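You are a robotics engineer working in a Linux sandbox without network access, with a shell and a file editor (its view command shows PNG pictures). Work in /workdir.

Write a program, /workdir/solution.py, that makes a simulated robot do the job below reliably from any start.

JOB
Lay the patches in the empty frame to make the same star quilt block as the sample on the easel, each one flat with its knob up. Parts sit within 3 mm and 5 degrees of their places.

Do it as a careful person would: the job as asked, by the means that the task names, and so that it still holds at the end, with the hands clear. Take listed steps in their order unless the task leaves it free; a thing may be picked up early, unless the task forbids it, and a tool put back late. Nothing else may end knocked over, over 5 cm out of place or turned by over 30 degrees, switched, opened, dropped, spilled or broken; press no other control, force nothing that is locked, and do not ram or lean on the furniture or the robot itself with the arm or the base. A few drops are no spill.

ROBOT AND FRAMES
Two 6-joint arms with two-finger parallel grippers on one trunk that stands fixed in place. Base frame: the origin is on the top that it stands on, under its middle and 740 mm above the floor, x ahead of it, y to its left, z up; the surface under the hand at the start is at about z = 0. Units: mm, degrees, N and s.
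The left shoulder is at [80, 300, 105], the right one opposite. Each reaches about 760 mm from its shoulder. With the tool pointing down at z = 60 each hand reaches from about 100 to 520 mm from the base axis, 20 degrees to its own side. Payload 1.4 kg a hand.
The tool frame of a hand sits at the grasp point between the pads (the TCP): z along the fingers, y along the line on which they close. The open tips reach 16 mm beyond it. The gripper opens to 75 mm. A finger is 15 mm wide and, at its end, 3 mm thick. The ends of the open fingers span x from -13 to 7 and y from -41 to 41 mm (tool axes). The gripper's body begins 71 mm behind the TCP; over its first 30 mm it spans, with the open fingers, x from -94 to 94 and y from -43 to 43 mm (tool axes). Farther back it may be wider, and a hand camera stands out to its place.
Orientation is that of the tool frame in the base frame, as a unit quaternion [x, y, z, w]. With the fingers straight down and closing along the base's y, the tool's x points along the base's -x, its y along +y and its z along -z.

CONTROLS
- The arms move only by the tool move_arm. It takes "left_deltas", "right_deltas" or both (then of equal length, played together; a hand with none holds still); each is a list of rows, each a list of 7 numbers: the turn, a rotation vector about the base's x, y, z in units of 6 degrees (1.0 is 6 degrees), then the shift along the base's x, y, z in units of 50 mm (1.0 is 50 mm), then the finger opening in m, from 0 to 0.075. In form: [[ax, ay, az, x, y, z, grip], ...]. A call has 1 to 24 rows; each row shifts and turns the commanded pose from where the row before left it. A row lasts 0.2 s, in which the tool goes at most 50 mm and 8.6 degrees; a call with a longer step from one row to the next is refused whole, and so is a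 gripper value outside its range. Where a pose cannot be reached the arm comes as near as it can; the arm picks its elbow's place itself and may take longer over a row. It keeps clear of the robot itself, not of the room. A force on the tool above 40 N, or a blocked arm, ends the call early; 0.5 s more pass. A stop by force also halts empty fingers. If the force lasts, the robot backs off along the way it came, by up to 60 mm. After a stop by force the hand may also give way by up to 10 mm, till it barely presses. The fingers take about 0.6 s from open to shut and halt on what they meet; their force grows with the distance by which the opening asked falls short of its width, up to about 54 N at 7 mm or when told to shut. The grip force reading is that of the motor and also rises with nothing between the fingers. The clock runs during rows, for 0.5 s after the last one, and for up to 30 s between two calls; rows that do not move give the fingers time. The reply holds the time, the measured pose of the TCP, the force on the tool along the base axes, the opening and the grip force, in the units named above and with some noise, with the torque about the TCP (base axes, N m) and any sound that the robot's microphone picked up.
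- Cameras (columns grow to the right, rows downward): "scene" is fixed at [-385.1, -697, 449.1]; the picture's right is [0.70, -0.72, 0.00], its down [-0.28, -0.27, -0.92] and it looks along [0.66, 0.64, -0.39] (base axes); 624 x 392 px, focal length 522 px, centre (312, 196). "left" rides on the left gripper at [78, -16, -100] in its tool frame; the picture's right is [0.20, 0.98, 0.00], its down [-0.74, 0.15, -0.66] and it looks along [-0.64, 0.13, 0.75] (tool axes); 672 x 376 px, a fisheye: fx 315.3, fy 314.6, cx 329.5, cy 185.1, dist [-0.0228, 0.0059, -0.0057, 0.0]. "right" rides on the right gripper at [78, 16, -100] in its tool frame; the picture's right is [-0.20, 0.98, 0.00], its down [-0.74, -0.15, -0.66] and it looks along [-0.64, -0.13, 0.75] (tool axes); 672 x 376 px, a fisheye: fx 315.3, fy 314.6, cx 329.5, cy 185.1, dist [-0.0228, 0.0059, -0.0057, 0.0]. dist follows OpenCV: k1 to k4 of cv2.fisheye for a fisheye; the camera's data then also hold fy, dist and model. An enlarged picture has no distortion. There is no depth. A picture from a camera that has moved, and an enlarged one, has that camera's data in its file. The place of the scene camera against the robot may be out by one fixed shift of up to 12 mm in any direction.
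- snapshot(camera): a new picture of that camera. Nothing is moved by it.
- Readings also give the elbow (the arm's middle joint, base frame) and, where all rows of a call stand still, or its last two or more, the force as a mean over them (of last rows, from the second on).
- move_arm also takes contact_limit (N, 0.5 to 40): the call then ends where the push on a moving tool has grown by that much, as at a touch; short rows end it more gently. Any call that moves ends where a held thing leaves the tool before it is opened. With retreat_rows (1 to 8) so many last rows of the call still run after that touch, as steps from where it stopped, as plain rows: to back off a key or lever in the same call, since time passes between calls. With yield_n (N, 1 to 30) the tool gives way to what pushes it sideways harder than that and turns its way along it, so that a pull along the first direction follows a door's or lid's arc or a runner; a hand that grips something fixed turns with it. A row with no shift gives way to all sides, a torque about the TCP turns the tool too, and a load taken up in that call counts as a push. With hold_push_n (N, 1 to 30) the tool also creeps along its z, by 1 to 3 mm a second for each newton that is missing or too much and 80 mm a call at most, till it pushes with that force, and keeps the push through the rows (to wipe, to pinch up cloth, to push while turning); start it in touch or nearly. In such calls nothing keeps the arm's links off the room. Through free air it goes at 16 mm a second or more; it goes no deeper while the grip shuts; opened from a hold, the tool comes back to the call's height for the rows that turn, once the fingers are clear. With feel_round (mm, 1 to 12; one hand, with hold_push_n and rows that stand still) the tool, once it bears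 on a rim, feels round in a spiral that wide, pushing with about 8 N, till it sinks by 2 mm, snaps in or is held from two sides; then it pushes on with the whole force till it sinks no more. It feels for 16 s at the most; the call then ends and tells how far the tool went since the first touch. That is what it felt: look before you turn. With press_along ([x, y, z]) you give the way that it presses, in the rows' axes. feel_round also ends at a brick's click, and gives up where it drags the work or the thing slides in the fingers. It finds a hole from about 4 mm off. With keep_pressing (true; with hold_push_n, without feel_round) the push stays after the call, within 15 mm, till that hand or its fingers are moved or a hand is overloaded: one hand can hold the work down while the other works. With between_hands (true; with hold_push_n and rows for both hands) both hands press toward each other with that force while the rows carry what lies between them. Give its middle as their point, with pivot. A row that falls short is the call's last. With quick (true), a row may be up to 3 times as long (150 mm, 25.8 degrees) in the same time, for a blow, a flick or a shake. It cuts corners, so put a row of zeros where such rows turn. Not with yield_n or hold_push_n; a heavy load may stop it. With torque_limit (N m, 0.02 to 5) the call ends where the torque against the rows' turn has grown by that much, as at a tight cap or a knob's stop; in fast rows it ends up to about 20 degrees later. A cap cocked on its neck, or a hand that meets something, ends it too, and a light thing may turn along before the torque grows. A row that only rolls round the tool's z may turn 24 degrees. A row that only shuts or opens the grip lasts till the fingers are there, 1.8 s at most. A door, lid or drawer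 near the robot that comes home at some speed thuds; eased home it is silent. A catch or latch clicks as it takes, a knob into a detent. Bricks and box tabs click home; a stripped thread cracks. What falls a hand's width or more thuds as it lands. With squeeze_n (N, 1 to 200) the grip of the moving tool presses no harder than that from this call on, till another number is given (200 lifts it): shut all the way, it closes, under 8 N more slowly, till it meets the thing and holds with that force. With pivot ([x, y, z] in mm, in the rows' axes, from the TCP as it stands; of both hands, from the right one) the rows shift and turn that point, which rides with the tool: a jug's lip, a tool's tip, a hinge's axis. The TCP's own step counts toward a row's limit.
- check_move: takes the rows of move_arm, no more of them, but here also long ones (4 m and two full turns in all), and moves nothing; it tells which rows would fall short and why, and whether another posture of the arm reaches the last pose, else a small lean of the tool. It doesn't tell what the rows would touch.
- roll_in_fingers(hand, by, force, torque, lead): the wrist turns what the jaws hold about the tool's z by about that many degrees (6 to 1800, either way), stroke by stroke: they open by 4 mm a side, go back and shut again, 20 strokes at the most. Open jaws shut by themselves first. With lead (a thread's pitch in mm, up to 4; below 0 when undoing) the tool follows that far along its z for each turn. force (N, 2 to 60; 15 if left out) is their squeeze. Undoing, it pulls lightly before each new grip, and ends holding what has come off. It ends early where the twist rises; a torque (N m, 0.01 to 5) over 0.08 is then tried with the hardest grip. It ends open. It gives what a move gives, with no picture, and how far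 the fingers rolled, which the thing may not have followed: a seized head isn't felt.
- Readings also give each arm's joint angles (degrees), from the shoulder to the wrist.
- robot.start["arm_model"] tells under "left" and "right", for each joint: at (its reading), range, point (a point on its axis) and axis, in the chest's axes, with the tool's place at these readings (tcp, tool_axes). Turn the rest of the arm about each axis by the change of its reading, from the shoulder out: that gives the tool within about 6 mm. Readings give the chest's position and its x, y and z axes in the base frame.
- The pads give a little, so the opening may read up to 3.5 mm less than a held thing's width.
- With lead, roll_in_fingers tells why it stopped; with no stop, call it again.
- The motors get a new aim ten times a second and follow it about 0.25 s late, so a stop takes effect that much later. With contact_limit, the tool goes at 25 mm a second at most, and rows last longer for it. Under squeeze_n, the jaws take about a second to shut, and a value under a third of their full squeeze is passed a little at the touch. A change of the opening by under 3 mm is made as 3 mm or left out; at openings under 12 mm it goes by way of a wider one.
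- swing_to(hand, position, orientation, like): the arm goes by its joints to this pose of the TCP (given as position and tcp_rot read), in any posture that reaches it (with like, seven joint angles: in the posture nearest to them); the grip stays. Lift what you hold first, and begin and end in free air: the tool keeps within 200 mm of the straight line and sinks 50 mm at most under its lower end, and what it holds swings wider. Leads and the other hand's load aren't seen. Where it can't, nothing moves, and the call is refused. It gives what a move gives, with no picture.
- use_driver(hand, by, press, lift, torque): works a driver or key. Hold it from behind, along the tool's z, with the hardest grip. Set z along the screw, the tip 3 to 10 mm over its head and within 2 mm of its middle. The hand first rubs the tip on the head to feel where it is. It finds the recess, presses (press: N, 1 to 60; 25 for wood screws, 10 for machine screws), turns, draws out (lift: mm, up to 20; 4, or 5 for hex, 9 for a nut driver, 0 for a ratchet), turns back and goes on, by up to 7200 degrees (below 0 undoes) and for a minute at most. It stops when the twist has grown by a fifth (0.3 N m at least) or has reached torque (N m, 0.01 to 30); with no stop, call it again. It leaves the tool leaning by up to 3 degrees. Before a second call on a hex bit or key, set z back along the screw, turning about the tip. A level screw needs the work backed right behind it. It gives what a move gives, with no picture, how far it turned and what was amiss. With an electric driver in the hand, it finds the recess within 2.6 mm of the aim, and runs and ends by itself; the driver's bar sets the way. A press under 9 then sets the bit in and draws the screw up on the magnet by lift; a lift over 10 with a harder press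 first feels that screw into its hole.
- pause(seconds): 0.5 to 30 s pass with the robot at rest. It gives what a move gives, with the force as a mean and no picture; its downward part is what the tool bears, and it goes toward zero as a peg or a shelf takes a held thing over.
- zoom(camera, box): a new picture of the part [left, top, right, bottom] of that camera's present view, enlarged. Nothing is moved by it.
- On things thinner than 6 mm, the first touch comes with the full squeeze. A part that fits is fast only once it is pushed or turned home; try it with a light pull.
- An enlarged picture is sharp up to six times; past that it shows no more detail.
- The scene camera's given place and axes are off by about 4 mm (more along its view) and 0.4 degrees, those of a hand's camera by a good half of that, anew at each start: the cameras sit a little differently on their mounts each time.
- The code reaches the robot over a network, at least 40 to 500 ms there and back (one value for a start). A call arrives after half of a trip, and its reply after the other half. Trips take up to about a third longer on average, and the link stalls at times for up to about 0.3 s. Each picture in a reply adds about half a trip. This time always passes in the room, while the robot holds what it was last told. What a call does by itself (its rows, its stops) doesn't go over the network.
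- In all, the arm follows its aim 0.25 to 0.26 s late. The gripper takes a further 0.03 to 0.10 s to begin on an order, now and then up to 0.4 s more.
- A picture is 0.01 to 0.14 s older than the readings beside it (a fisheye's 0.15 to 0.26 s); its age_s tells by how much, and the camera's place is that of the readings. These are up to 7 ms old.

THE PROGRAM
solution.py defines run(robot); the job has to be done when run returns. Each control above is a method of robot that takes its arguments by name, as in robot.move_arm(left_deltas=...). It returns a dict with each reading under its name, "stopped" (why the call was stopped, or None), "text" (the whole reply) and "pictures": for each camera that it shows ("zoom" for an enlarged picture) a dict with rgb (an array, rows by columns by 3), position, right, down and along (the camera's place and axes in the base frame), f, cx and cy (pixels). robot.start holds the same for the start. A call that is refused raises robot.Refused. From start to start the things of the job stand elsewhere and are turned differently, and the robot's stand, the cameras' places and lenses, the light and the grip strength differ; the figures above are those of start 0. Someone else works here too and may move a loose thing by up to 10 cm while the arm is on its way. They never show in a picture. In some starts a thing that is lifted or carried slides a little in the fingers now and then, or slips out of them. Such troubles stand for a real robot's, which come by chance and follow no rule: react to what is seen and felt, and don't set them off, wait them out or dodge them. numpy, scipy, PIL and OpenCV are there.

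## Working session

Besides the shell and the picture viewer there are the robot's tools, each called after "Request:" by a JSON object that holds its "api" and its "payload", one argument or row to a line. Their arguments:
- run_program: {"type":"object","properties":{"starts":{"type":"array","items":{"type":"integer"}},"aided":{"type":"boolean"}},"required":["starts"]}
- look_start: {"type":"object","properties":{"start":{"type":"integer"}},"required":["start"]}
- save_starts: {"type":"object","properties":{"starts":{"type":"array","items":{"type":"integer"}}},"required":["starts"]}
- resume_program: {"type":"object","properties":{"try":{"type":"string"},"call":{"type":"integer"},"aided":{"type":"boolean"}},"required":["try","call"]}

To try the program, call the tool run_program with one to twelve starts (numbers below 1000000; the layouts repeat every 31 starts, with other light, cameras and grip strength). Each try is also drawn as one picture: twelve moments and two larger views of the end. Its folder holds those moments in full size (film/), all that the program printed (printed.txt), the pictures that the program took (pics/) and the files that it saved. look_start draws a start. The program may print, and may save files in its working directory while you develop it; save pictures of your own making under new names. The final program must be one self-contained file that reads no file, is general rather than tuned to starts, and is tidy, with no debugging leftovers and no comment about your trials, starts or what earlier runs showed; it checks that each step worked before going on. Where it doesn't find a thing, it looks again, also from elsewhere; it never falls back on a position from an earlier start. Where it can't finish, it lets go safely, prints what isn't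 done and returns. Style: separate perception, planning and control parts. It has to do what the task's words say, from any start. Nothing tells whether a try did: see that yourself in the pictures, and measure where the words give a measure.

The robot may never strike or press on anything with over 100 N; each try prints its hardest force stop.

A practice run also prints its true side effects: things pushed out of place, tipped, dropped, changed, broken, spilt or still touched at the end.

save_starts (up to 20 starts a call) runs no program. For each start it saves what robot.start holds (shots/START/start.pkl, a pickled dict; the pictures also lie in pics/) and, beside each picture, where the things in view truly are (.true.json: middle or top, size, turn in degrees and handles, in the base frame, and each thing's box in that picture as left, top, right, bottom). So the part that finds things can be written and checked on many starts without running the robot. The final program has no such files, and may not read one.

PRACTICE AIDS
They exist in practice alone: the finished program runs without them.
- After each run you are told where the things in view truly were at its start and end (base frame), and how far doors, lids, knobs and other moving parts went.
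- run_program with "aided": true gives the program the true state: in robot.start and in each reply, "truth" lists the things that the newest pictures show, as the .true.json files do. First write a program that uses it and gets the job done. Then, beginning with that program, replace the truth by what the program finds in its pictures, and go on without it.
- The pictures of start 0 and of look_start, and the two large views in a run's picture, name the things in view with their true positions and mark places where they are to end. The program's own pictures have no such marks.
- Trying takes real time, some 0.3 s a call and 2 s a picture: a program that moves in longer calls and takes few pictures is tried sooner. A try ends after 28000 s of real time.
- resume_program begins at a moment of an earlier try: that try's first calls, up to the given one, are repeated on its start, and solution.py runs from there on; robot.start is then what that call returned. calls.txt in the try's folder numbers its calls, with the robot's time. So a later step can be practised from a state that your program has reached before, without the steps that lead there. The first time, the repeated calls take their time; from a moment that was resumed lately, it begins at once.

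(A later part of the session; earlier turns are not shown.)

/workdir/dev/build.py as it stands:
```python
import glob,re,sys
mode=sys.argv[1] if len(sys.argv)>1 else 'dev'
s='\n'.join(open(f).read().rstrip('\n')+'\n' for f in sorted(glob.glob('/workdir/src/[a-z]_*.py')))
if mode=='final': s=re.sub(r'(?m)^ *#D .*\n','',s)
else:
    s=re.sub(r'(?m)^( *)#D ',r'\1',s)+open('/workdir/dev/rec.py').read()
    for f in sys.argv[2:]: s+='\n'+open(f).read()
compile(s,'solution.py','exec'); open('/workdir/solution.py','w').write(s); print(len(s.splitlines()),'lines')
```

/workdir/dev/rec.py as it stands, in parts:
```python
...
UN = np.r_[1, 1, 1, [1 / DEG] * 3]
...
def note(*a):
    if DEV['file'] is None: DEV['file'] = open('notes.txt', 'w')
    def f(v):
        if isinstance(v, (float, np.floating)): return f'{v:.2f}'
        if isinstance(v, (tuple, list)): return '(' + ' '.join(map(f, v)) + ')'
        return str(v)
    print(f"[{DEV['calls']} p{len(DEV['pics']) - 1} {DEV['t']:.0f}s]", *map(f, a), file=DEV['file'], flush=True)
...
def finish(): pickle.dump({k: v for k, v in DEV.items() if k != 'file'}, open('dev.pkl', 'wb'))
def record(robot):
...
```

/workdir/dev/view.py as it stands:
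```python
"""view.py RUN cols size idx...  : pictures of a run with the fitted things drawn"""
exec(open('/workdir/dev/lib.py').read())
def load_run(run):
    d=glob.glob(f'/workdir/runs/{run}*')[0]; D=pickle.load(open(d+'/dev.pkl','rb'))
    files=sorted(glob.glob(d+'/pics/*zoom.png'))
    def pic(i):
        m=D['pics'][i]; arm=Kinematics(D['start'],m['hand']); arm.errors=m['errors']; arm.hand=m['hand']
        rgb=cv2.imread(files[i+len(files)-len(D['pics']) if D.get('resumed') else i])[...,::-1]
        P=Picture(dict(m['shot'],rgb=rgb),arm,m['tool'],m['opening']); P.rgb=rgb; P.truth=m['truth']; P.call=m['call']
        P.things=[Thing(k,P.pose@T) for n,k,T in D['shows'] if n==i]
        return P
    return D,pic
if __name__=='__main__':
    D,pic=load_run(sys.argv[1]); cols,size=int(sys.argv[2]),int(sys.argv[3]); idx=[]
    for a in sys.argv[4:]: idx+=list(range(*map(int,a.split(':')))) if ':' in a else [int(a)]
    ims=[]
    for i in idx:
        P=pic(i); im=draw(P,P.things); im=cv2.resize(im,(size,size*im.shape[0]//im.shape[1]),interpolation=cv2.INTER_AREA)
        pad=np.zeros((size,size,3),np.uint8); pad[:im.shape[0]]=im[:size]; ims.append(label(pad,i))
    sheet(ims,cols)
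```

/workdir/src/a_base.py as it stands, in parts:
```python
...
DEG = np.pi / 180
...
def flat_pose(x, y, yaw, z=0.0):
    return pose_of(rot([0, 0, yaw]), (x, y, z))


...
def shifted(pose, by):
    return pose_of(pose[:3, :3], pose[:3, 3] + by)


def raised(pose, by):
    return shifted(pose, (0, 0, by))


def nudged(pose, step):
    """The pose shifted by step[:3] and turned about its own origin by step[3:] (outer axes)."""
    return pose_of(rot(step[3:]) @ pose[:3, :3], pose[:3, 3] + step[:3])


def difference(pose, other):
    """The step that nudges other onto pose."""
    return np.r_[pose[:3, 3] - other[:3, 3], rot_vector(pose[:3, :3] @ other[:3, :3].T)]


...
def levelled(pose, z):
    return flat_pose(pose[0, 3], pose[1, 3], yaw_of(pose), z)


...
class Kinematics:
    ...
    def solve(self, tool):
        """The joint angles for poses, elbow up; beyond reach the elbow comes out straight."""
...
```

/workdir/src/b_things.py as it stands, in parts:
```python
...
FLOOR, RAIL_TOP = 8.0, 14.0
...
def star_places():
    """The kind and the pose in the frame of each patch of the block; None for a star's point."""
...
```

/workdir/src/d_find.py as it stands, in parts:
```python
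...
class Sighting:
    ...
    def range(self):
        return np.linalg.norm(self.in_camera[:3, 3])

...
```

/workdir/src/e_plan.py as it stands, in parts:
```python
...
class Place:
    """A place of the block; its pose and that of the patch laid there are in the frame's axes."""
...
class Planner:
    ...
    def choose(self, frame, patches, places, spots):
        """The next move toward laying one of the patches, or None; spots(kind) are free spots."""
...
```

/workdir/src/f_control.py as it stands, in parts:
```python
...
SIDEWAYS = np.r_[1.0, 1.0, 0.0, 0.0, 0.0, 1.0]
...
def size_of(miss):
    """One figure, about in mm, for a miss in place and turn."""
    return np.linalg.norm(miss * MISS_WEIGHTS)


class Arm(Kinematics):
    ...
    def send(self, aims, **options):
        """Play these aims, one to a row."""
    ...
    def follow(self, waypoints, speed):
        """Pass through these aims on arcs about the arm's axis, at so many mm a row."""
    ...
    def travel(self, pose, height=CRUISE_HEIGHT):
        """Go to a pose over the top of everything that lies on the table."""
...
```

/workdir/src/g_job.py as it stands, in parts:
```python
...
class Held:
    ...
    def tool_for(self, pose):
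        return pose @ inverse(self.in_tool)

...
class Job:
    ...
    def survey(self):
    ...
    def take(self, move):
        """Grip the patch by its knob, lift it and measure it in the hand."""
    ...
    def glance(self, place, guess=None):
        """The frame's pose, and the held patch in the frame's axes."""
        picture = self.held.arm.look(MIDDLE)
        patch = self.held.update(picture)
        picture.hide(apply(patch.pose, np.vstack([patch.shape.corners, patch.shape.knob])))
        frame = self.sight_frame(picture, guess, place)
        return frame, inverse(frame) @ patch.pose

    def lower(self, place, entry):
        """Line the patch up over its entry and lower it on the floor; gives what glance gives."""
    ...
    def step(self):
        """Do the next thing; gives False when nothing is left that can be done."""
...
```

Request:
{"api": "run_program", "payload": {
  "starts": [14,13,16],
  "aided": true
}}

```text
start 14: the program ran to its end; ended at 1224 s after 847 calls; force stops 0; side effects: none; picture: runs/014_start14/film.png
truly, at the start (base frame, mm): centre patch middle [538.0, -59.0, 11.0], turned -170.0 degrees; blue point patch middle [320.0, -511.0, 11.0], turned 160.0 degrees; blue point patch middle [164.0, -356.0, 11.0], turned -58.0 degrees; green point patch middle [207.0, -633.0, 11.0], turned 154.0 degrees; green point patch middle [381.0, -392.0, 11.0], turned 167.0 degrees; large triangle patch middle [319.0, 244.0, 11.0], turned 92.0 degrees; large triangle patch middle [221.0, -492.0, 11.0], turned -27.0 degrees; large triangle patch middle [493.0, -529.0, 11.0], turned 175.0 degrees; large triangle patch middle [468.0, -324.0, 11.0], turned -73.0 degrees; corner patch middle [288.0,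 -352.0, 11.0], turned -79.0 degrees; corner patch middle [291.0, -3.0, 11.0], turned 138.0 degrees; corner patch middle [388.0, 55.0, 11.0], turned -165.0 degrees; corner patch middle [553.0, -458.0, 11.0], turned 16.0 degrees; thread spool middle [460.0, 330.0, 25.0], turned -90.0 degrees; ribbon reel middle [290.0, 350.0, 14.0], turned -90.0 degrees; empty frame middle [310.0, -200.0, 7.0], turned -90.0 degrees
truly, at the end (base frame, mm): centre patch middle [538.0, -59.0, 11.0], turned -170.0 degrees; blue point patch middle [378.0, -176.0, 19.0], turned -89.0 degrees; blue point patch middle [287.0, -132.0, 19.0], turned -1.0 degrees; blue point patch middle [145.0, -227.0, 11.0], turned 64.0 degrees; blue point patch middle [164.0, -356.0, 11.0], turned -58.0 degrees; green point patch middle [335.0, -132.0, 19.0], turned 0.0 degrees; green point patch middle [378.0, -223.0, 19.0], turned -90.0 degrees; green point patch middle [265.0, -17.0, 11.0], turned -89.0 degrees; large triangle patch middle [311.0, -267.0, 19.0], turned 179.0 degrees; large triangle patch middle [310.0, -131.0, 19.0], turned 0.0 degrees; large triangle patch middle [242.0, -201.0, 19.0], turned 90.0 degrees; large triangle patch middle [379.0, -200.0, 19.0], turned -90.0 degrees; corner patch middle [243.0, -267.0, 19.0], turned 90.0 degrees; corner patch middle [379.0, -132.0, 19.0], turned 90.0 degrees; corner patch middle [243.0, -132.0, 19.0], turned -90.0 degrees; corner patch middle [378.0, -266.0, 19.0], turned -90.0 degrees
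laid 11 worst 1.9

start 13: the program ran to its end; ended at 190 s after 65 calls; force stops 0; side effects: none; picture: runs/014_start13/film.png
truly, at the start (base frame, mm): centre patch middle [457.0, 190.0, 11.0], turned -153.0 degrees; blue point patch middle [357.0, 340.0, 11.0], turned 50.0 degrees; blue point patch middle [272.0, -385.0, 11.0], turned 179.0 degrees; blue point patch middle [258.0, -153.0, 11.0], turned -28.0 degrees; green point patch middle [354.0, -355.0, 11.0], turned 164.0 degrees; green point patch middle [223.0, 429.0, 11.0], turned -118.0 degrees; green point patch middle [447.0, 315.0, 11.0], turned -127.0 degrees; green point patch middle [548.0, -287.0, 11.0], turned -86.0 degrees; large triangle patch middle [536.0, 357.0, 11.0], turned -85.0 degrees; large triangle patch middle [420.0, -244.0, 11.0], turned 150.0 degrees; large triangle patch middle [526.0, -374.0, 11.0], turned 11.0 degrees; large triangle patch middle [474.0, -61.0, 11.0], turned 82.0 degrees; corner patch middle [403.0, -156.0, 11.0], turned -83.0 degrees; corner patch middle [254.0, 188.0, 11.0], turned -149.0 degrees; corner patch middle [406.0, 430.0, 11.0], turned 179.0 degrees; corner patch middle [143.0, -159.0, 11.0], turned 108.0 degrees
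truly, at the end (base frame, mm): centre patch middle [457.0, 190.0, 11.0], turned -153.0 degrees; blue point patch middle [357.0, 340.0, 11.0], turned 50.0 degrees; blue point patch middle [272.0, -385.0, 11.0], turned 179.0 degrees; green point patch middle [354.0, -355.0, 11.0], turned 164.0 degrees; green point patch middle [223.0, 429.0, 11.0], turned -118.0 degrees; green point patch middle [447.0, 315.0, 11.0], turned -127.0 degrees; green point patch middle [548.0, -287.0, 11.0], turned -86.0 degrees; large triangle patch middle [536.0, 357.0, 11.0], turned -85.0 degrees; large triangle patch middle [526.0, -374.0, 11.0], turned 11.0 degrees; large triangle patch middle [474.0, -61.0, 11.0], turned 82.0 degrees; corner patch middle [403.0, -156.0, 11.0], turned -83.0 degrees; corner patch middle [254.0, 188.0, 11.0], turned -149.0 degrees; corner patch middle [406.0, 430.0, 11.0], turned 179.0 degrees; corner patch middle [143.0, -159.0, 11.0], turned 108.0 degrees; fabric bundle middle [300.0, -550.0, 18.0], turned -6.0 degrees; ribbon reel middle [290.0, 550.0, 14.0], turned -90.0 degrees
Not done: the sample could not be read
laid 0 worst 0

start 16: the program ran to its end; ended at 166 s after 64 calls; force stops 0; side effects: none; picture: runs/014_start16/film.png
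truly, at the start (base frame, mm): centre patch middle [504.0, 109.0, 11.0], turned -85.0 degrees; blue point patch middle [498.0, -9.0, 11.0], turned -5.0 degrees; blue point patch middle [294.0, -342.0, 11.0], turned -28.0 degrees; blue point patch middle [491.0, 215.0, 11.0], turned -101.0 degrees; blue point patch middle [381.0, -251.0, 11.0], turned 179.0 degrees; green point patch middle [156.0, -307.0, 11.0], turned 14.0 degrees; green point patch middle [363.0, 118.0, 11.0], turned 93.0 degrees; green point patch middle [182.0, 219.0, 11.0], turned -85.0 degrees; green point patch middle [165.0, -230.0, 11.0], turned 37.0 degrees; large triangle patch middle [472.0, 339.0, 11.0], turned 147.0 degrees; large triangle patch middle [176.0, -405.0, 11.0], turned 0.0 degrees; large triangle patch middle [385.0, -369.0, 11.0], turned -94.0 degrees; large triangle patch middle [498.0, -110.0, 11.0], turned 85.0 degrees; corner patch middle [485.0, -440.0, 11.0], turned -60.0 degrees; corner patch middle [272.0, 110.0, 11.0], turned -26.0 degrees; corner patch middle [112.0, 162.0, 11.0], turned -45.0 degrees
truly, at the end (base frame, mm): centre patch middle [504.0, 109.0, 11.0], turned -85.0 degrees; blue point patch middle [498.0, -9.0, 11.0], turned -5.0 degrees; blue point patch middle [294.0, -342.0, 11.0], turned -28.0 degrees; blue point patch middle [491.0, 215.0, 11.0], turned -101.0 degrees; blue point patch middle [381.0, -251.0, 11.0], turned 179.0 degrees; green point patch middle [156.0, -307.0, 11.0], turned 14.0 degrees; green point patch middle [363.0, 118.0, 11.0], turned 93.0 degrees; green point patch middle [165.0, -230.0, 11.0], turned 37.0 degrees; large triangle patch middle [472.0, 339.0, 11.0], turned 147.0 degrees; large triangle patch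 middle [176.0, -405.0, 11.0], turned 0.0 degrees; large triangle patch middle [385.0, -369.0, 11.0], turned -94.0 degrees; large triangle patch middle [498.0, -110.0, 11.0], turned 85.0 degrees; corner patch middle [485.0, -440.0, 11.0], turned -60.0 degrees; corner patch middle [272.0, 110.0, 11.0], turned -26.0 degrees; corner patch middle [112.0, 162.0, 11.0], turned -45.0 degrees; corner patch middle [553.0, -329.0, 11.0], turned 167.0 degrees
Not done: the sample could not be read
laid 0 worst 0
```

```bash
cd /workdir; cat > dev/sum.py <<'EOF'
"""sum.py RUNGLOB [level]: compact account of a run's notes"""
import sys,glob,re,numpy as np
lvl=int(sys.argv[2]) if len(sys.argv)>2 else 1
def nums(s): return [float(x) for x in re.findall(r'-?\d+\.?\d*',s)]
for d in sorted(glob.glob(f'/workdir/runs/{sys.argv[1]}*')):
    try: L=open(d+'/notes.txt').read().splitlines()
    except OSError: continue
    print('==',d[14:]); line=''; bad=False; slides=0; n=0
    def flush():
        global line,bad
        if line and (lvl>1 or bad): print(line)
        line='';bad=False
    for l in L:
        m=re.match(r'\[(\d+) p(-?\d+) (\d+)s\] (\S+) ?(.*)',l)
        if not m: continue
        c,p,t,k,r=m.groups()
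        if k!='slide' and k!='send' and slides: line+=f' s{slides}'; slides=0
        if k=='MOVE': flush(); w=r.split(); v=nums(r); n+=1; line=f'{c}/p{p} {w[0][:3]}{w[1][0].upper()}{"*" if "relay" in r else ""} {v[-1]:.0f}° ({v[1]:.0f},{v[2]:.0f})>({v[3]:.0f},{v[4]:.0f}):'
        elif k=='pick':
            v=nums(r); line+=' pick-None' if not v else f' pk{np.hypot(*v[:2]):.0f}'+(f'!{v[6]}' if v[6]<.85 else ''); bad|=not v or v[6]<.85
        elif k in('inhand','frame'):
            v=nums(r); big=v and k=='inhand' and ' h' in line and (np.linalg.norm(v[:3])>1.2 or np.linalg.norm(v[3:6])>3)
            if not v or v[6]<.75 or big: line+=f' {k[0].upper()}[p{p} '+(f'{v[6]}' if v else 'None')+(f' {v[:6]}' if big else '')+']'; bad=True
        elif k=='hover': line+=' h'
        elif k=='down': v=nums(r); line+=f' d({v[0]},{v[1]},{v[2]})'; bad|=v[2]>2
        elif k=='slide': slides+=1
        elif k=='seated': v=nums(r); line+=f'>{np.hypot(*v[:2]):.1f}'
        elif k=='laid':
            v=nums(r); line+=' L-None' if not v else f' L({v[0]},{v[1]},{v[5]}°)'+(f'!{v[6]}' if v[6]<.8 else ''); bad|=not v or np.hypot(*v[:2])>1.2 or v[6]<.7
        elif k=='send':
            if not r.endswith('None ()'): line+=' STOP['+r[r.index(']')+1:][:90]+']'; bad=True
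        elif k in('TROUBLE','OFF'): line+=f' {k}@{c}/p{p} {r}'; bad=True
        elif k=='search': line+=' S'; bad=True
        elif k=='chart': flush(); print('chart',r[:r.index(']')+1])
        elif k=='sample' and (lvl>1 or '?' in r or 'None' in r): flush(); print('sample p'+p,r[r.index(')')+1:])
        elif k=='BLOCK': flush(); v=np.array(nums(r)).reshape(-1,2); print(f'block p{p} n={len(v)} worst {np.hypot(*v.T).max():.1f}' if len(v) else 'block empty')
        elif k[0].isupper() and k.isupper(): line+=f' {k}@{c}/p{p} {r[:150]}'; bad=True
    flush(); print('moves',n,'last',L[-1][:24])
EOF
python3 dev/sum.py 014 2
```

```text
== 014_start13
chart 16 [307.1   2.8]
sample p20  ([655.1 -42.2 131.4] [-0.9 -0.2  0.4] ccl?bclgb?lgb????)
sample p21  None
sample p22  None
sample p23  ([652.5 -41.3 132.6] [-0.9 -0.2  0.5] cclgbclgbclgb????)
sample p24  None
sample p25  ([650.8 -43.4 131.7] [-0.9  0.1  0.5] c?lgbclgbc?gbclgb)
sample p26  ([667.7 -22.9 132. ] [-0.7  0.7  0.2] cclbb?lg??lg?????)
sample p27  None
sample p28  ([659.  -44.3 131.7] [-0.9  0.1  0.5] cclgbclgbclgb?lgb)
sample p29  None
moves 0 last [65 p29 189s] sample (-4
== 014_start14
chart 17 [ 301.4 -208. ]
sample p20  None
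sample p21  ([ 654.2 -288.7  130.8] [-0.9 -0.   0.5] cclgbclgbclgbclgb)
45/p21 corR -0° (287,-10)>(68,68): pk3 h d(-0.2,-0.4,0.7) s5>1.8 s12>1.1 L(-0.1,-1.1,0.0°)
80/p29 corR -0° (386,46)>(-68,68): pk4 h d(-1.0,0.3,0.7) s8>2.1 s6>1.3 L(1.0,-0.9,-0.3°) OFF@114/p37 corner [ 0.1 -0.   0.   0.   0.  -0.3]
114/p37 corR -0° (235,-139)>(-68,68): pk2 h d(0.6,0.4,0.4) s5>1.6 s3>1.3 L(1.0,-0.8,-0.2°) OFF@142/p45 corner [ 0.2  0.1  0.   0.   0.  -0.2]
142/p45 corR -0° (236,-139)>(-68,68): pk1 h d(0.6,0.3,0.3) s5>1.3 s4>1.0 L(0.9,-0.5,0.1°)
169/p53 corR -0° (277,-360)>(-68,-68): pk2 h d(0.0,0.3,0.4) s6>0.6 s2>0.3 L(0.3,0.2,-0.3°)
197/p61 corR -0° (539,-471)>(68,-68): pk3 h h d(-0.6,0.1,0.8) s5>2.6 s7>1.2 L(-0.7,1.1,0.2°)
234/p70 larR -0° (460,-334)>(71,0): pk2 h d(-0.0,-0.1,0.7) s9>0.7 s4>0.1 L(-0.5,0.3,0.8°)
267/p78 larR -0° (208,-496)>(0,71): pk1 h d(0.5,1.0,1.2) s7>0.8 s7>0.8 L(0.6,-0.7,0.2°)
303/p86 larR -0° (477,-545)>(-71,0): pk3 h d(0.6,0.5,1.0) s6>1.1 s8>0.7 L(0.6,0.5,1.4°)
340/p94 larL* -0° (317,237)>(378,64): pk1
356/p97 larR -0° (378,64)>(-0,-71): pk4 h d(0.7,-0.9,1.3) s9>0.9 s7>0.4 L(0.2,1.0,-0.5°)
393/p105 greR -0° (234,70)>(58,-32): pk4 h d(0.5,-0.3,0.6) s5>3.8 s7>1.1 L(-0.4,-0.9,-0.1°)!0.77
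425/p113 greR -0° (362,-391)>(32,58): pk1 h d(-0.2,0.7,0.5) s5 I[p119 0.91 [-1.9, 0.3, -0.2, 0.5, 0.0, 0.1]]>2.6 s7>1.7 L(1.3,-0.8,-0.3°) OFF@456/p121 green [ 2.   0.4  0.   0.   0.  -0.3]
456/p121 greR -0° (336,-150)>(32,58): pk3 h h d(-1.2,0.9,3.1) h I[p129 0.96 [-1.0, -0.9, 2.1, 0.9, -0.3, -0.3]] d(-1.2,0.0,5.3) I[p130 0.93 [1.9, 0.1, -0.1, 0.1, -0.9, -0.3]] h h d(0.8,-0.1,5.2) h h d(-0.8,0.7,5.5) TROUBLE@496/p135 the green patch does not go in
503/p136 bluR -0° (316,-515)>(58,32): pk1 F[p140 0.68] h I[p141 0.95 [-0.0, 0.1, 1.3, 1.8, -3.0, 0.4]] d(-0.5,0.8,2.1) F[p142 0.67] h F[p143 0.72] h h d(0.3,-0.5,3.0) h d(0.0,-0.6,2.9) h F[p149 0.72] d(0.4,-0.2,2.8) TROUBLE@539/p149 the blue patch does not go in
547/p150 greR -0° (186,-630)>(32,58): pk2 h F[p155 0.64] d(0.8,0.6,1.1) s7 F[p156 0.66]>0.7 s8>1.5 L(1.1,-0.6,-0.3°)
582/p158 bluR -0° (117,-66)>(58,32): pk3 F[p161 0.74] F[p162 0.68] h d(-0.1,-0.9,1.5) s5 F[p164 0.69]>2.8 s7 F[p165 0.69]>2.3 F[p166 0.63] L(-2.2,-1.7,0.3°) OFF@613/p166 blue [-1.  -1.1  0.   0.   0.   0.3]
613/p166 bluR -0° (359,-178)>(58,32): pk3 h d(0.1,-0.1,1.5) s4>4.6 s4 I[p173 0.82 [0.9, -0.9, 0.7, 0.3, -0.1, -0.7]]>3.2 L(-3.3,-4.3,-0.0°) OFF@639/p174 blue [-2.1 -3.7  0.   0.   0.  -0. ]
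639/p174 bluR -0° (358,-181)>(58,32): pk6 h h h d(-0.3,0.3,1.7) s4 I[p182 0.84 [1.3, 0.7, 4.3, -4.6, -2.8, -1.1]]>2.4 s12 I[p183 0.97 [-2.8, -1.3, -0.5, 7.3, -1.9, 2.5]] F[p183 0.7]>1.7 L(0.2,-1.2,0.6°)!0.7
679/p184 greR -0° (348,-31)>(-58,32): pk3 F[p187 0.73] F[p188 0.69] h F[p189 0.64] d(0.7,-0.1,-0.5) s6 F[p190 0.72]>2.1 s5 I[p191 0.97 [0.8, -3.7, -1.0, -0.0, -3.0, 2.1]] F[p191 0.6]>2.5 F[p192 0.7] L(0.5,-2.0,0.7°) OFF@713/p192 green [-0.7 -1.3  0.   0.   0.   0.7]
713/p192 greR -0° (243,-176)>(-58,32): pk6 F[p195 0.67] F[p196 0.61] h F[p197 0.63] h F[p198 0.68] h F[p199 0.63] d(-1.1,-0.1,-0.2) s7 I[p200 0.98 [-0.5, -1.5, 1.1, 0.5, 0.3, 0.9]] F[p200 0.69]>2.2 s8 F[p201 0.61]>1.8 F[p202 0.6] TROUBLE@751/p202 the frame is not where it was OFF@753/p202 green [ 0.1 -0.6  0.   0.   0.   0.5]
753/p202 greR -0° (244,-176)>(-58,32): pk3 F[p205 0.67] F[p206 0.68] h F[p207 0.71] h F[p208 0.54] TROUBLE@769/p208 the frame is not where it was
777/p209 bluR -0° (475,-191)>(-32,58): pk2 h d(0.8,1.4,1.1) s9>1.2 s7>2.0 F[p217 0.73] L(2.3,-0.7,-0.5°) OFF@811/p217 blue [ 1.7  0.5  0.   0.   0.  -0.5]
811/p217 bluR -0° (272,-149)>(-32,58): pk1!0.67 TROUBLE@813/p218 the blue patch is not where it was S S S S S S S S S STOP[ 21.70 None (right hand out of reach, approached as far as the arm can)] TROUBLE@843/p227 the right arm stopped: out of reach
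moves 24 last [847 p227 1224s] send ri
== 014_start16
chart 17 [304.7 -49.1]
sample p20  ([ 637.9 -106.1  135.3] [-1.   0.2  0.2] ccl??clgbclgb??g?)
sample p21  None
sample p22  None
sample p23  ([640.3 -88.1 132.2] [-0.6 -0.7  0.3] ccl?bclgb?lgb????)
sample p24  None
sample p25  None
sample p26  None
sample p27  None
sample p28  None
sample p29  None
moves 0 last [64 p29 166s] sample (-4
```

```bash
cd /workdir && f=runs/014_start14/notes.txt; sed -n '/^\[55 /,/^\[80 /p' $f | cut -c1-120; echo ...;  sed -n '/^\[623 /,/^\[639 /p' $f | cut -c1-120
```

```text
[55 p24 132s] send right 6 [ 0.7  0.1  2.6 -0.5 -0.3 -0. ] 11.80 None ()
[55 p24 132s] settle [-0.  -0.3 -1.8  0.5  0.1  0.1]
[56 p25 132s] inhand ([-0.1  0.   0.  -0.1 -0.2 -0. ] 0.98 0.79)
[56 p25 132s] frame ([-1.7  0.9 -0.4  0.2  0.3 -0.1] 0.98 0.46)
[56 p25 132s] hover [-0.2  0.1 -1.9  0.5  0.5  0.1]
[57 p25 134s] send right 6 [ 0.3 -0.1  5.4 -0.5 -0.3 -0. ] 11.80 None ()
[58 p26 134s] inhand ([ 0.   0.  -0.   0.  -0.  -0.1] 0.98 0.79)
[58 p26 134s] frame ([-1.6  0.8 -0.4  0.3  0.3 -0. ] 0.90 0.44)
[58 p26 134s] down [-0.2 -0.4  0.7 -0.6 -0.4 -0.2]
[58 p26 134s] slide [3.1 3.2 0.2]
[59 p26 136s] send right 2 [-2.9 -2.1  5.2 -0.6  0.2  0. ] 11.80 None ()
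[59 p26 136s] slide [ 3.3  2.  -0. ]
[60 p26 136s] send right 2 [-5.7 -4.1  5.3 -0.9  0.6  0.1] 11.80 None ()
[60 p26 136s] slide [ 3.   2.2 -0.1]
[61 p26 138s] send right 2 [-8.4 -5.6  5.6 -1.1  1.5  0.2] 11.80 None ()
[61 p26 138s] slide [ 3.   1.5 -0.1]
[62 p26 138s] send right 2 [-9.  -6.   5.4 -1.2  1.7  0.2] 11.80 None ()
[62 p26 138s] slide [ 0.7  0.5 -0.1]
[63 p26 140s] send right 2 [-0.1 -1.   5.1 -0.5 -0.2 -0.1] 11.80 None ()
[64 p27 140s] inhand ([ 0.   0.  -0.   0.  -0.2 -0. ] 0.98 0.79)
[64 p27 140s] frame ([-1.5  1.5 -0.5  0.4  0.3  0.1] 0.98 0.43)
[64 p27 140s] seated [-0.2 -1.8  0.4 -0.6 -0.4 -0.1]
[64 p27 140s] slide [0.3 1.8 0.1]
[65 p27 141s] send right 2 [-0.7 -2.4  5.3 -0.4 -0.2 -0.1] 11.80 None ()
[65 p27 141s] slide [ 0.5  1.3 -0. ]
[66 p27 142s] send right 2 [-1.3 -3.5  5.2 -0.4 -0.2 -0. ] 11.80 None ()
[66 p27 142s] slide [ 0.6  1.1 -0. ]
[67 p27 143s] send right 2 [-1.7 -4.3  5.3 -0.6  0.2 -0. ] 11.80 None ()
[67 p27 143s] slide [ 0.5  0.9 -0. ]
[68 p27 144s] send right 2 [-2.8 -4.9  5.2 -0.7  0.1 -0.1] 11.80 None ()
[68 p27 144s] slide [1.  0.7 0.1]
[69 p27 145s] send right 2 [-3.6 -5.5  5.2 -0.8  0.3 -0.2] 11.80 None ()
[69 p27 145s] slide [0.9 0.6 0.1]
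[70 p27 146s] send right 2 [-4.4 -5.8  5.2 -0.9  0.6 -0.2] 11.80 None ()
[70 p27 146s] slide [ 0.9  0.3 -0. ]
[71 p27 147s] send right 2 [-5.4 -6.1  5.3 -0.9  0.6 -0.1] 11.80 None ()
[71 p27 147s] slide [ 0.9  0.3 -0. ]
[72 p27 148s] send right 2 [-6.  -6.2  5.1 -1.   1.  -0.1] 11.80 None ()
[72 p27 148s] slide [ 0.6  0.1 -0. ]
[73 p27 149s] send right 2 [-6.9 -6.3  5.2 -1.2  1.2 -0.1] 11.80 None ()
[73 p27 149s] slide [0.5 0.1 0.1]
[74 p27 150s] send right 2 [-7.9 -6.4  5.3 -1.3  1.6 -0.1] 11.80 None ()
[74 p27 150s] slide [ 0.5  0.1 -0.1]
[75 p27 151s] send right 2 [-8.8 -6.5  5.2 -1.5  1.6 -0.1] 11.80 None ()
[75 p27 151s] slide [0.3 0.1 0.1]
[76 p27 152s] send right 2 [-0.7 -1.9  5.4 -0.6  0.1  0.1] 11.80 None ()
[77 p28 152s] inhand ([ 0.1 -0.  -0.1  0.1 -0.2 -0.1] 1.00 0.79)
[77 p28 152s] frame ([-1.7  1.7 -0.3  0.4  0.2  0.1] 0.91 0.44)
[77 p28 152s] seated [-0.3 -1.1  0.6 -0.7 -0.5 -0.1]
[78 p28 154s] send right 3 [ 0.2 -0.6  2.7 -0.1 -0.3  0. ] 22.80 None ()
[79 p28 155s] send right 6 [-0.2 -1.1 -3.1 -0.3  0.4  0. ] 22.80 None ()
[80 p29 155s] frame ([-1.9  1.2  0.   0.3  0.2  0.1] 0.87 0.48)
...
[623 p169 902s] send right 6 [ 0.8  0.5  1.5 -0.1  0.1 -0.2] 11.80 None ()
[623 p169 902s] settle [-0.  -0.5  0.9  0.2 -0.2  0.3]
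[624 p170 902s] inhand ([-0.1  0.  -0.  -0.   0.   0.1] 0.95 0.69)
[624 p170 902s] frame ([-1.3  0.7 -0.2  0.4  0.2  0.1] 0.78 0.38)
[624 p170 902s] hover [ 0.2 -0.8  0.7  0.1 -0.1  0. ]
[625 p170 904s] send right 6 [ 0.9  0.5  4.6 -0.1 -0.  -0.2] 11.80 None ()
[626 p171 904s] inhand ([ 0.1 -0.2  0.1  0.  -0.  -0.3] 0.93 0.68)
[626 p171 904s] frame ([-1.3  1.2 -0.5  0.3  0.2  0.1] 0.77 0.34)
[626 p171 904s] down [ 0.1 -0.1  1.5  0.  -0.1 -0.4]
[626 p171 904s] slide [5.1 2.2 0.3]
[627 p171 905s] send right 2 [-4.  -1.   4.2 -0.2  0.4  0. ] 11.80 None ()
[627 p171 905s] slide [ 5.1  1.6 -0.2]
[628 p171 906s] send right 2 [-8.2 -2.6  4.4 -0.3  1.3  0.3] 11.80 None ()
[628 p171 906s] slide [ 4.6  1.6 -0.3]
[629 p171 907s] send right 2 [-12.1  -3.2   3.9  -0.6   2.4   0.6] 11.80 None ()
[629 p171 907s] slide [ 4.3  0.8 -0.3]
[630 p171 908s] send right 2 [-0.4 -0.2  4.4 -0.1  0.3  0. ] 11.80 None ()
[631 p172 908s] inhand ([ 0.1 -0.1  0.1 -0.  -0.2 -0.6] 0.90 0.68)
[631 p172 908s] frame ([-1.5  1.5 -0.2  0.3  0.3  0.2] 0.78 0.38)
[631 p172 908s] seated [-4.3 -1.6  1.5  0.2  0.1 -0.2]
[631 p172 908s] slide [4.3 1.5 0.2]
[632 p172 909s] send right 2 [-4.1 -1.2  4.  -0.2  0.8 -0.2] 11.80 None ()
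[632 p172 909s] slide [4.  1.1 0.2]
[633 p172 910s] send right 2 [-7.3 -2.8  4.1 -0.4  1.3  0.2] 11.80 None ()
[633 p172 910s] slide [ 3.4  1.7 -0.4]
[634 p172 911s] send right 2 [-10.2  -3.3   4.2  -0.4   2.    0.4] 11.80 None ()
[634 p172 911s] slide [ 3.2  0.5 -0.2]
[635 p172 912s] send right 2 [-0.9 -0.7  4.3 -0.1  0.4  0.1] 11.80 None ()
[636 p173 912s] inhand ([ 0.9 -0.9  0.7  0.3 -0.1 -0.7] 0.82 0.65)
[636 p173 912s] frame ([-1.3  1.6 -0.4  0.3  0.3  0.2] 0.78 0.35)
[636 p173 912s] seated [-2.4 -2.1  2.2  0.4  0.2 -0.5]
[637 p173 914s] send right 3 [ 0.7  0.2  2.1 -0.   0.3  0.1] 22.80 None ()
[638 p173 916s] send right 6 [-0.7 -0.1 -2.9 -0.1  0.7  0.1] 22.80 None ()
[639 p174 916s] frame ([-1.5  1.   0.2  0.6  0.2  0.2] 0.78 0.47)
```

```bash
cd /workdir && cat > dev/x_fine.py <<'EOF'
def run(robot):
    robot = record(robot)
    job = Job(robot)
    job.survey()
    job.places = [Place(k or 'blue', p) for k, p in star_places()]
    job.places = [p for p in job.places if p.kind == 'corner']
    move = job.planner.choose(job.frame, [p for p in job.loose if p.kind == 'corner'], job.places, job.spots)
    job.take(move); held = job.held; arm = held.arm; place = move.place
    home = move.goal.copy(); home[:2, 3] *= 0.6
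    arm.travel(held.tool_for(job.frame.pose @ raised(home, 26)))
    frame, now = job.lower(place, home)
    rng = np.random.default_rng(1)
    def jo(): return (arm.solve(arm.reading) - arm.solve(arm.aim)) / DEG * 10
    def hop(pose):
        n = 0
        for n in range(6):
            miss = difference(pose, arm.pose @ held.in_tool) * SIDEWAYS
            note('  hop', miss[[0, 1, 5]] * UN[[0, 1, 5]], jo())
            if size_of(miss) < 0.35: break
            aim = nudged(arm.aim, miss * max(1, 0.7 / size_of(miss)))
            arm.follow([raised(arm.aim, 8), raised(aim, 11), aim], 4.0)
        return n
    def creep(pose):
        n = 0
        for n in range(12):
            miss = difference(pose, arm.pose @ held.in_tool) * [1, 1, 1, 0, 0, 1]
            note('  creep', miss[[0, 1, 2, 5]] * UN[[0, 1, 2, 5]], jo())
            if size_of(miss * [1, 1, 1.3, 1, 1, 1]) < 0.4: break
            arm.send([nudged(arm.aim, miss * max(1, 1.0 / np.linalg.norm(miss[:3])))] * 2)
        return n
    for k in range(12):
        a = k * 2.4; step = np.r_[np.cos(a), np.sin(a), 0] * (1.2 if k % 4 < 2 else 3.0)
        target = shifted(levelled(now, FLOOR), step) @ flat_pose(0, 0, rng.normal() * .5 * DEG); res = []
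        for r in range(2):
            n = hop(frame @ target) if k % 2 else creep(frame @ raised(target, 1.5))
            frame, now = job.glance(place, frame)
            e = difference(now, target) * UN; res += [n, e[[0, 1, 2, 5]]]
        note('RES', 'hop' if k % 2 else 'creep', step[:2], *res)
        if k % 2 == 0:
            arm.follow([raised(arm.aim, -7)], 3.0); frame, now = job.glance(place, frame)
            note('RES', '   then down', (difference(now, target) * UN)[:3])
    finish()
EOF
python3 dev/build.py dev dev/x_fine.py; python3 dev/view.py 014_start13 5 400 20:30; cp dev/t.jpg dev/t1.jpg;  python3 dev/view.py 014_start16 5 400 20:30
```

```text
1702 lines
```

View /workdir/dev/t1.jpg

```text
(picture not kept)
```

View /workdir/dev/t.jpg

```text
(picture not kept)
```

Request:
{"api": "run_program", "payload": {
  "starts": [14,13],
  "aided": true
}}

```text
start 14: the program ran to its end; ended at 413 s after 266 calls; force stops 0; side effects: qb corner1 is still touched; picture: runs/015_start14/film.png
truly, at the start (base frame, mm): centre patch middle [538.0, -59.0, 11.0], turned -170.0 degrees; blue point patch middle [320.0, -511.0, 11.0], turned 160.0 degrees; blue point patch middle [164.0, -356.0, 11.0], turned -58.0 degrees; green point patch middle [207.0, -633.0, 11.0], turned 154.0 degrees; green point patch middle [381.0, -392.0, 11.0], turned 167.0 degrees; large triangle patch middle [319.0, 244.0, 11.0], turned 92.0 degrees; large triangle patch middle [221.0, -492.0, 11.0], turned -27.0 degrees; large triangle patch middle [493.0, -529.0, 11.0], turned 175.0 degrees; large triangle patch middle [468.0, -324.0, 11.0], turned -73.0 degrees; corner patch middle [288.0, -352.0, 11.0], turned -79.0 degrees; corner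 patch middle [291.0, -3.0, 11.0], turned 138.0 degrees; corner patch middle [388.0, 55.0, 11.0], turned -165.0 degrees; corner patch middle [553.0, -458.0, 11.0], turned 16.0 degrees; thread spool middle [460.0, 330.0, 25.0], turned -90.0 degrees; ribbon reel middle [290.0, 350.0, 14.0], turned -90.0 degrees; empty frame middle [310.0, -200.0, 7.0], turned -90.0 degrees
truly, at the end (base frame, mm): centre patch middle [538.0, -59.0, 11.0], turned -170.0 degrees; blue point patch middle [320.0, -511.0, 11.0], turned 160.0 degrees; blue point patch middle [164.0, -356.0, 11.0], turned -58.0 degrees; green point patch middle [207.0, -633.0, 11.0], turned 154.0 degrees; green point patch middle [381.0, -392.0, 11.0], turned 167.0 degrees; large triangle patch middle [319.0, 244.0, 11.0], turned 92.0 degrees; large triangle patch middle [221.0, -492.0, 11.0], turned -27.0 degrees; large triangle patch middle [493.0, -529.0, 11.0], turned 175.0 degrees; large triangle patch middle [468.0, -324.0, 11.0], turned -73.0 degrees; corner patch middle [288.0, -352.0, 11.0], turned -79.0 degrees; corner patch middle [359.0, -160.0, 19.0], turned 91.0 degrees; corner patch middle [388.0, 55.0, 11.0], turned -165.0 degrees; corner patch middle [553.0, -458.0, 11.0], turned 16.0 degrees; empty frame middle [310.0, -200.0, 7.0], turned -90.0 degrees; ribbon reel middle [290.0, 350.0, 14.0], turned -90.0 degrees; sample block middle [667.0, -274.0, 119.0], turned -87.0 degrees

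start 13: the program ran to its end; ended at 462 s after 240 calls; force stops 0; side effects: qb corner1 is still touched; picture: runs/015_start13/film.png
truly, at the start (base frame, mm): centre patch middle [457.0, 190.0, 11.0], turned -153.0 degrees; blue point patch middle [357.0, 340.0, 11.0], turned 50.0 degrees; blue point patch middle [272.0, -385.0, 11.0], turned 179.0 degrees; blue point patch middle [258.0, -153.0, 11.0], turned -28.0 degrees; green point patch middle [354.0, -355.0, 11.0], turned 164.0 degrees; green point patch middle [223.0, 429.0, 11.0], turned -118.0 degrees; green point patch middle [447.0, 315.0, 11.0], turned -127.0 degrees; green point patch middle [548.0, -287.0, 11.0], turned -86.0 degrees; large triangle patch middle [536.0, 357.0, 11.0], turned -85.0 degrees; large triangle patch middle [420.0, -244.0, 11.0], turned 150.0 degrees; large triangle patch middle [526.0, -374.0, 11.0], turned 11.0 degrees; large triangle patch middle [474.0, -61.0, 11.0], turned 82.0 degrees; corner patch middle [403.0, -156.0, 11.0], turned -83.0 degrees; corner patch middle [254.0, 188.0, 11.0], turned -149.0 degrees; corner patch middle [406.0, 430.0, 11.0], turned 179.0 degrees; corner patch middle [143.0, -159.0, 11.0], turned 108.0 degrees
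truly, at the end (base frame, mm): centre patch middle [457.0, 190.0, 11.0], turned -153.0 degrees; blue point patch middle [357.0, 340.0, 11.0], turned 50.0 degrees; blue point patch middle [272.0, -385.0, 11.0], turned 179.0 degrees; green point patch middle [354.0, -355.0, 11.0], turned 164.0 degrees; green point patch middle [223.0, 429.0, 11.0], turned -118.0 degrees; green point patch middle [447.0, 315.0, 11.0], turned -127.0 degrees; green point patch middle [548.0, -287.0, 11.0], turned -86.0 degrees; large triangle patch middle [536.0, 357.0, 11.0], turned -85.0 degrees; large triangle patch middle [420.0, -244.0, 11.0], turned 150.0 degrees; large triangle patch middle [526.0, -374.0, 11.0], turned 11.0 degrees; large triangle patch middle [474.0, -61.0, 11.0], turned 82.0 degrees; corner patch middle [403.0, -156.0, 11.0], turned -83.0 degrees; corner patch middle [356.0, 33.0, 19.0], turned 179.0 degrees; corner patch middle [406.0, 430.0, 11.0], turned 179.0 degrees; corner patch middle [143.0, -159.0, 11.0], turned 108.0 degrees; empty frame middle [310.0, 0.0, 7.0], turned -90.0 degrees
```

```bash
cd /workdir; grep -h RES runs/015*/notes.txt | cut -d']' -f2-
```

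```text
 RES creep [1.2 0. ] 5 [-0.1 -0.8  0.6 -0. ] 3 [-0.6 -0.3  1.9 -0. ]
 RES    then down [ 0.  -0.8  0. ]
 RES hop [-0.9  0.8] 5 [ 1.1  0.2  0.  -0.2] 5 [ 0.  -1.1 -0.1 -0.3]
 RES creep [ 0.3 -3. ] 8 [0.8 0.9 1.5 0.3] 4 [-0.2  0.1  1.5 -0.2]
 RES    then down [ 0.5 -0.7 -0.1]
 RES hop [1.8 2.4] 5 [-1.8  0.8 -0.1 -0.1] 1 [-0.  -0.6 -0.1 -0. ]
 RES creep [-1.2 -0.2] 9 [ 0.4  0.2  1.7 -0. ] 10 [ 0.1 -0.5  2.7  0. ]
 RES    then down [ 0.5 -0.8 -0.1]
 RES hop [ 1.  -0.6] 5 [ 0.2 -1.  -0.1 -0. ] 5 [-0.  -0.2 -0.2 -0.1]
 RES creep [-0.8  2.9] 5 [ 0.6 -0.3  2.4 -0.2] 11 [0.5 0.2 1.1 0.1]
 RES    then down [ 0.3  0.3 -0.2]
 RES hop [-1.4 -2.7] 5 [-0.7  0.  -0.1 -0.3] 5 [-1.1 -0.2 -0.3 -0.3]
 RES creep [1.1 0.4] 5 [-0.2 -0.7  0.9  0. ] 11 [ 0.3 -0.7  3.   0. ]
 RES    then down [ 1.9 -2.   0.5]
 RES hop [-1.1  0.5] 3 [ 0.   0.3 -0.1 -0.2] 5 [ 1.5 -0.5 -0.2 -0.2]
 RES creep [ 1.3 -2.7] 8 [0.3 0.6 2.1 0.3] 1 [ 0.1  0.2  2.1 -0.1]
 RES    then down [ 0.6 -0.9 -0.3]
 RES hop [0.9 2.9] 5 [ 0.3 -1.5 -0.3 -0.4] 5 [ 0.   0.2 -0.4 -0.2]
 RES creep [1.2 0. ] 11 [ 1.1  0.8  1.1 -0.2] 11 [ 0.  -0.   0.6 -0. ]
 RES    then down [0.  0.1 0.5]
 RES hop [-0.9  0.8] 5 [ 0.5 -0.2  0.5  0.1] 5 [ 1.   0.3  0.5 -0. ]
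 RES creep [ 0.3 -3. ] 6 [-0.3  1.9  0.9  0.1] 5 [ 0.5 -2.2  1.9 -0.3]
 RES    then down [ 1.4 -1.9  0.7]
 RES hop [1.8 2.4] 5 [-0.3  0.4  0.7 -0.1] 5 [-0.4 -0.1  0.8  0.2]
 RES creep [-1.2 -0.2] 11 [ 1.8  0.4  1.7 -0.2] 9 [ 0.2 -0.3  1.5 -0.2]
 RES    then down [ 0.6 -0.1  0.8]
 RES hop [ 1.  -0.6] 4 [0.1 0.5 0.9 0.2] 5 [-0.8 -0.3  0.9 -0. ]
 RES creep [-0.8  2.9] 6 [ 0.7 -2.   1.2  0. ] 9 [-0.1  1.6  1.3  0.2]
 RES    then down [-0.2  1.7  0.9]
 RES hop [-1.4 -2.7] 5 [0.  0.5 0.9 0.2] 5 [0.4 0.5 0.8 0.2]
 RES creep [1.1 0.4] 9 [-0.5 -0.2  1.3  0.2] 5 [ 0.1  0.3  1.5 -0.1]
 RES    then down [0.4 0.3 1.3]
 RES hop [-1.1  0.5] 5 [ 1.6 -0.2  1.   0.2] 5 [ 1.  -0.3  1.   0.2]
 RES creep [ 1.3 -2.7] 9 [-1.1  2.1  1.4  0. ] 11 [ 0.6 -0.9  1.6 -0.2]
 RES    then down [ 0.7 -1.1  1.4]
 RES hop [0.9 2.9] 5 [-0.3 -2.6  1.  -0.7] 5 [ 1.  -0.6  1.1 -0.1]
```

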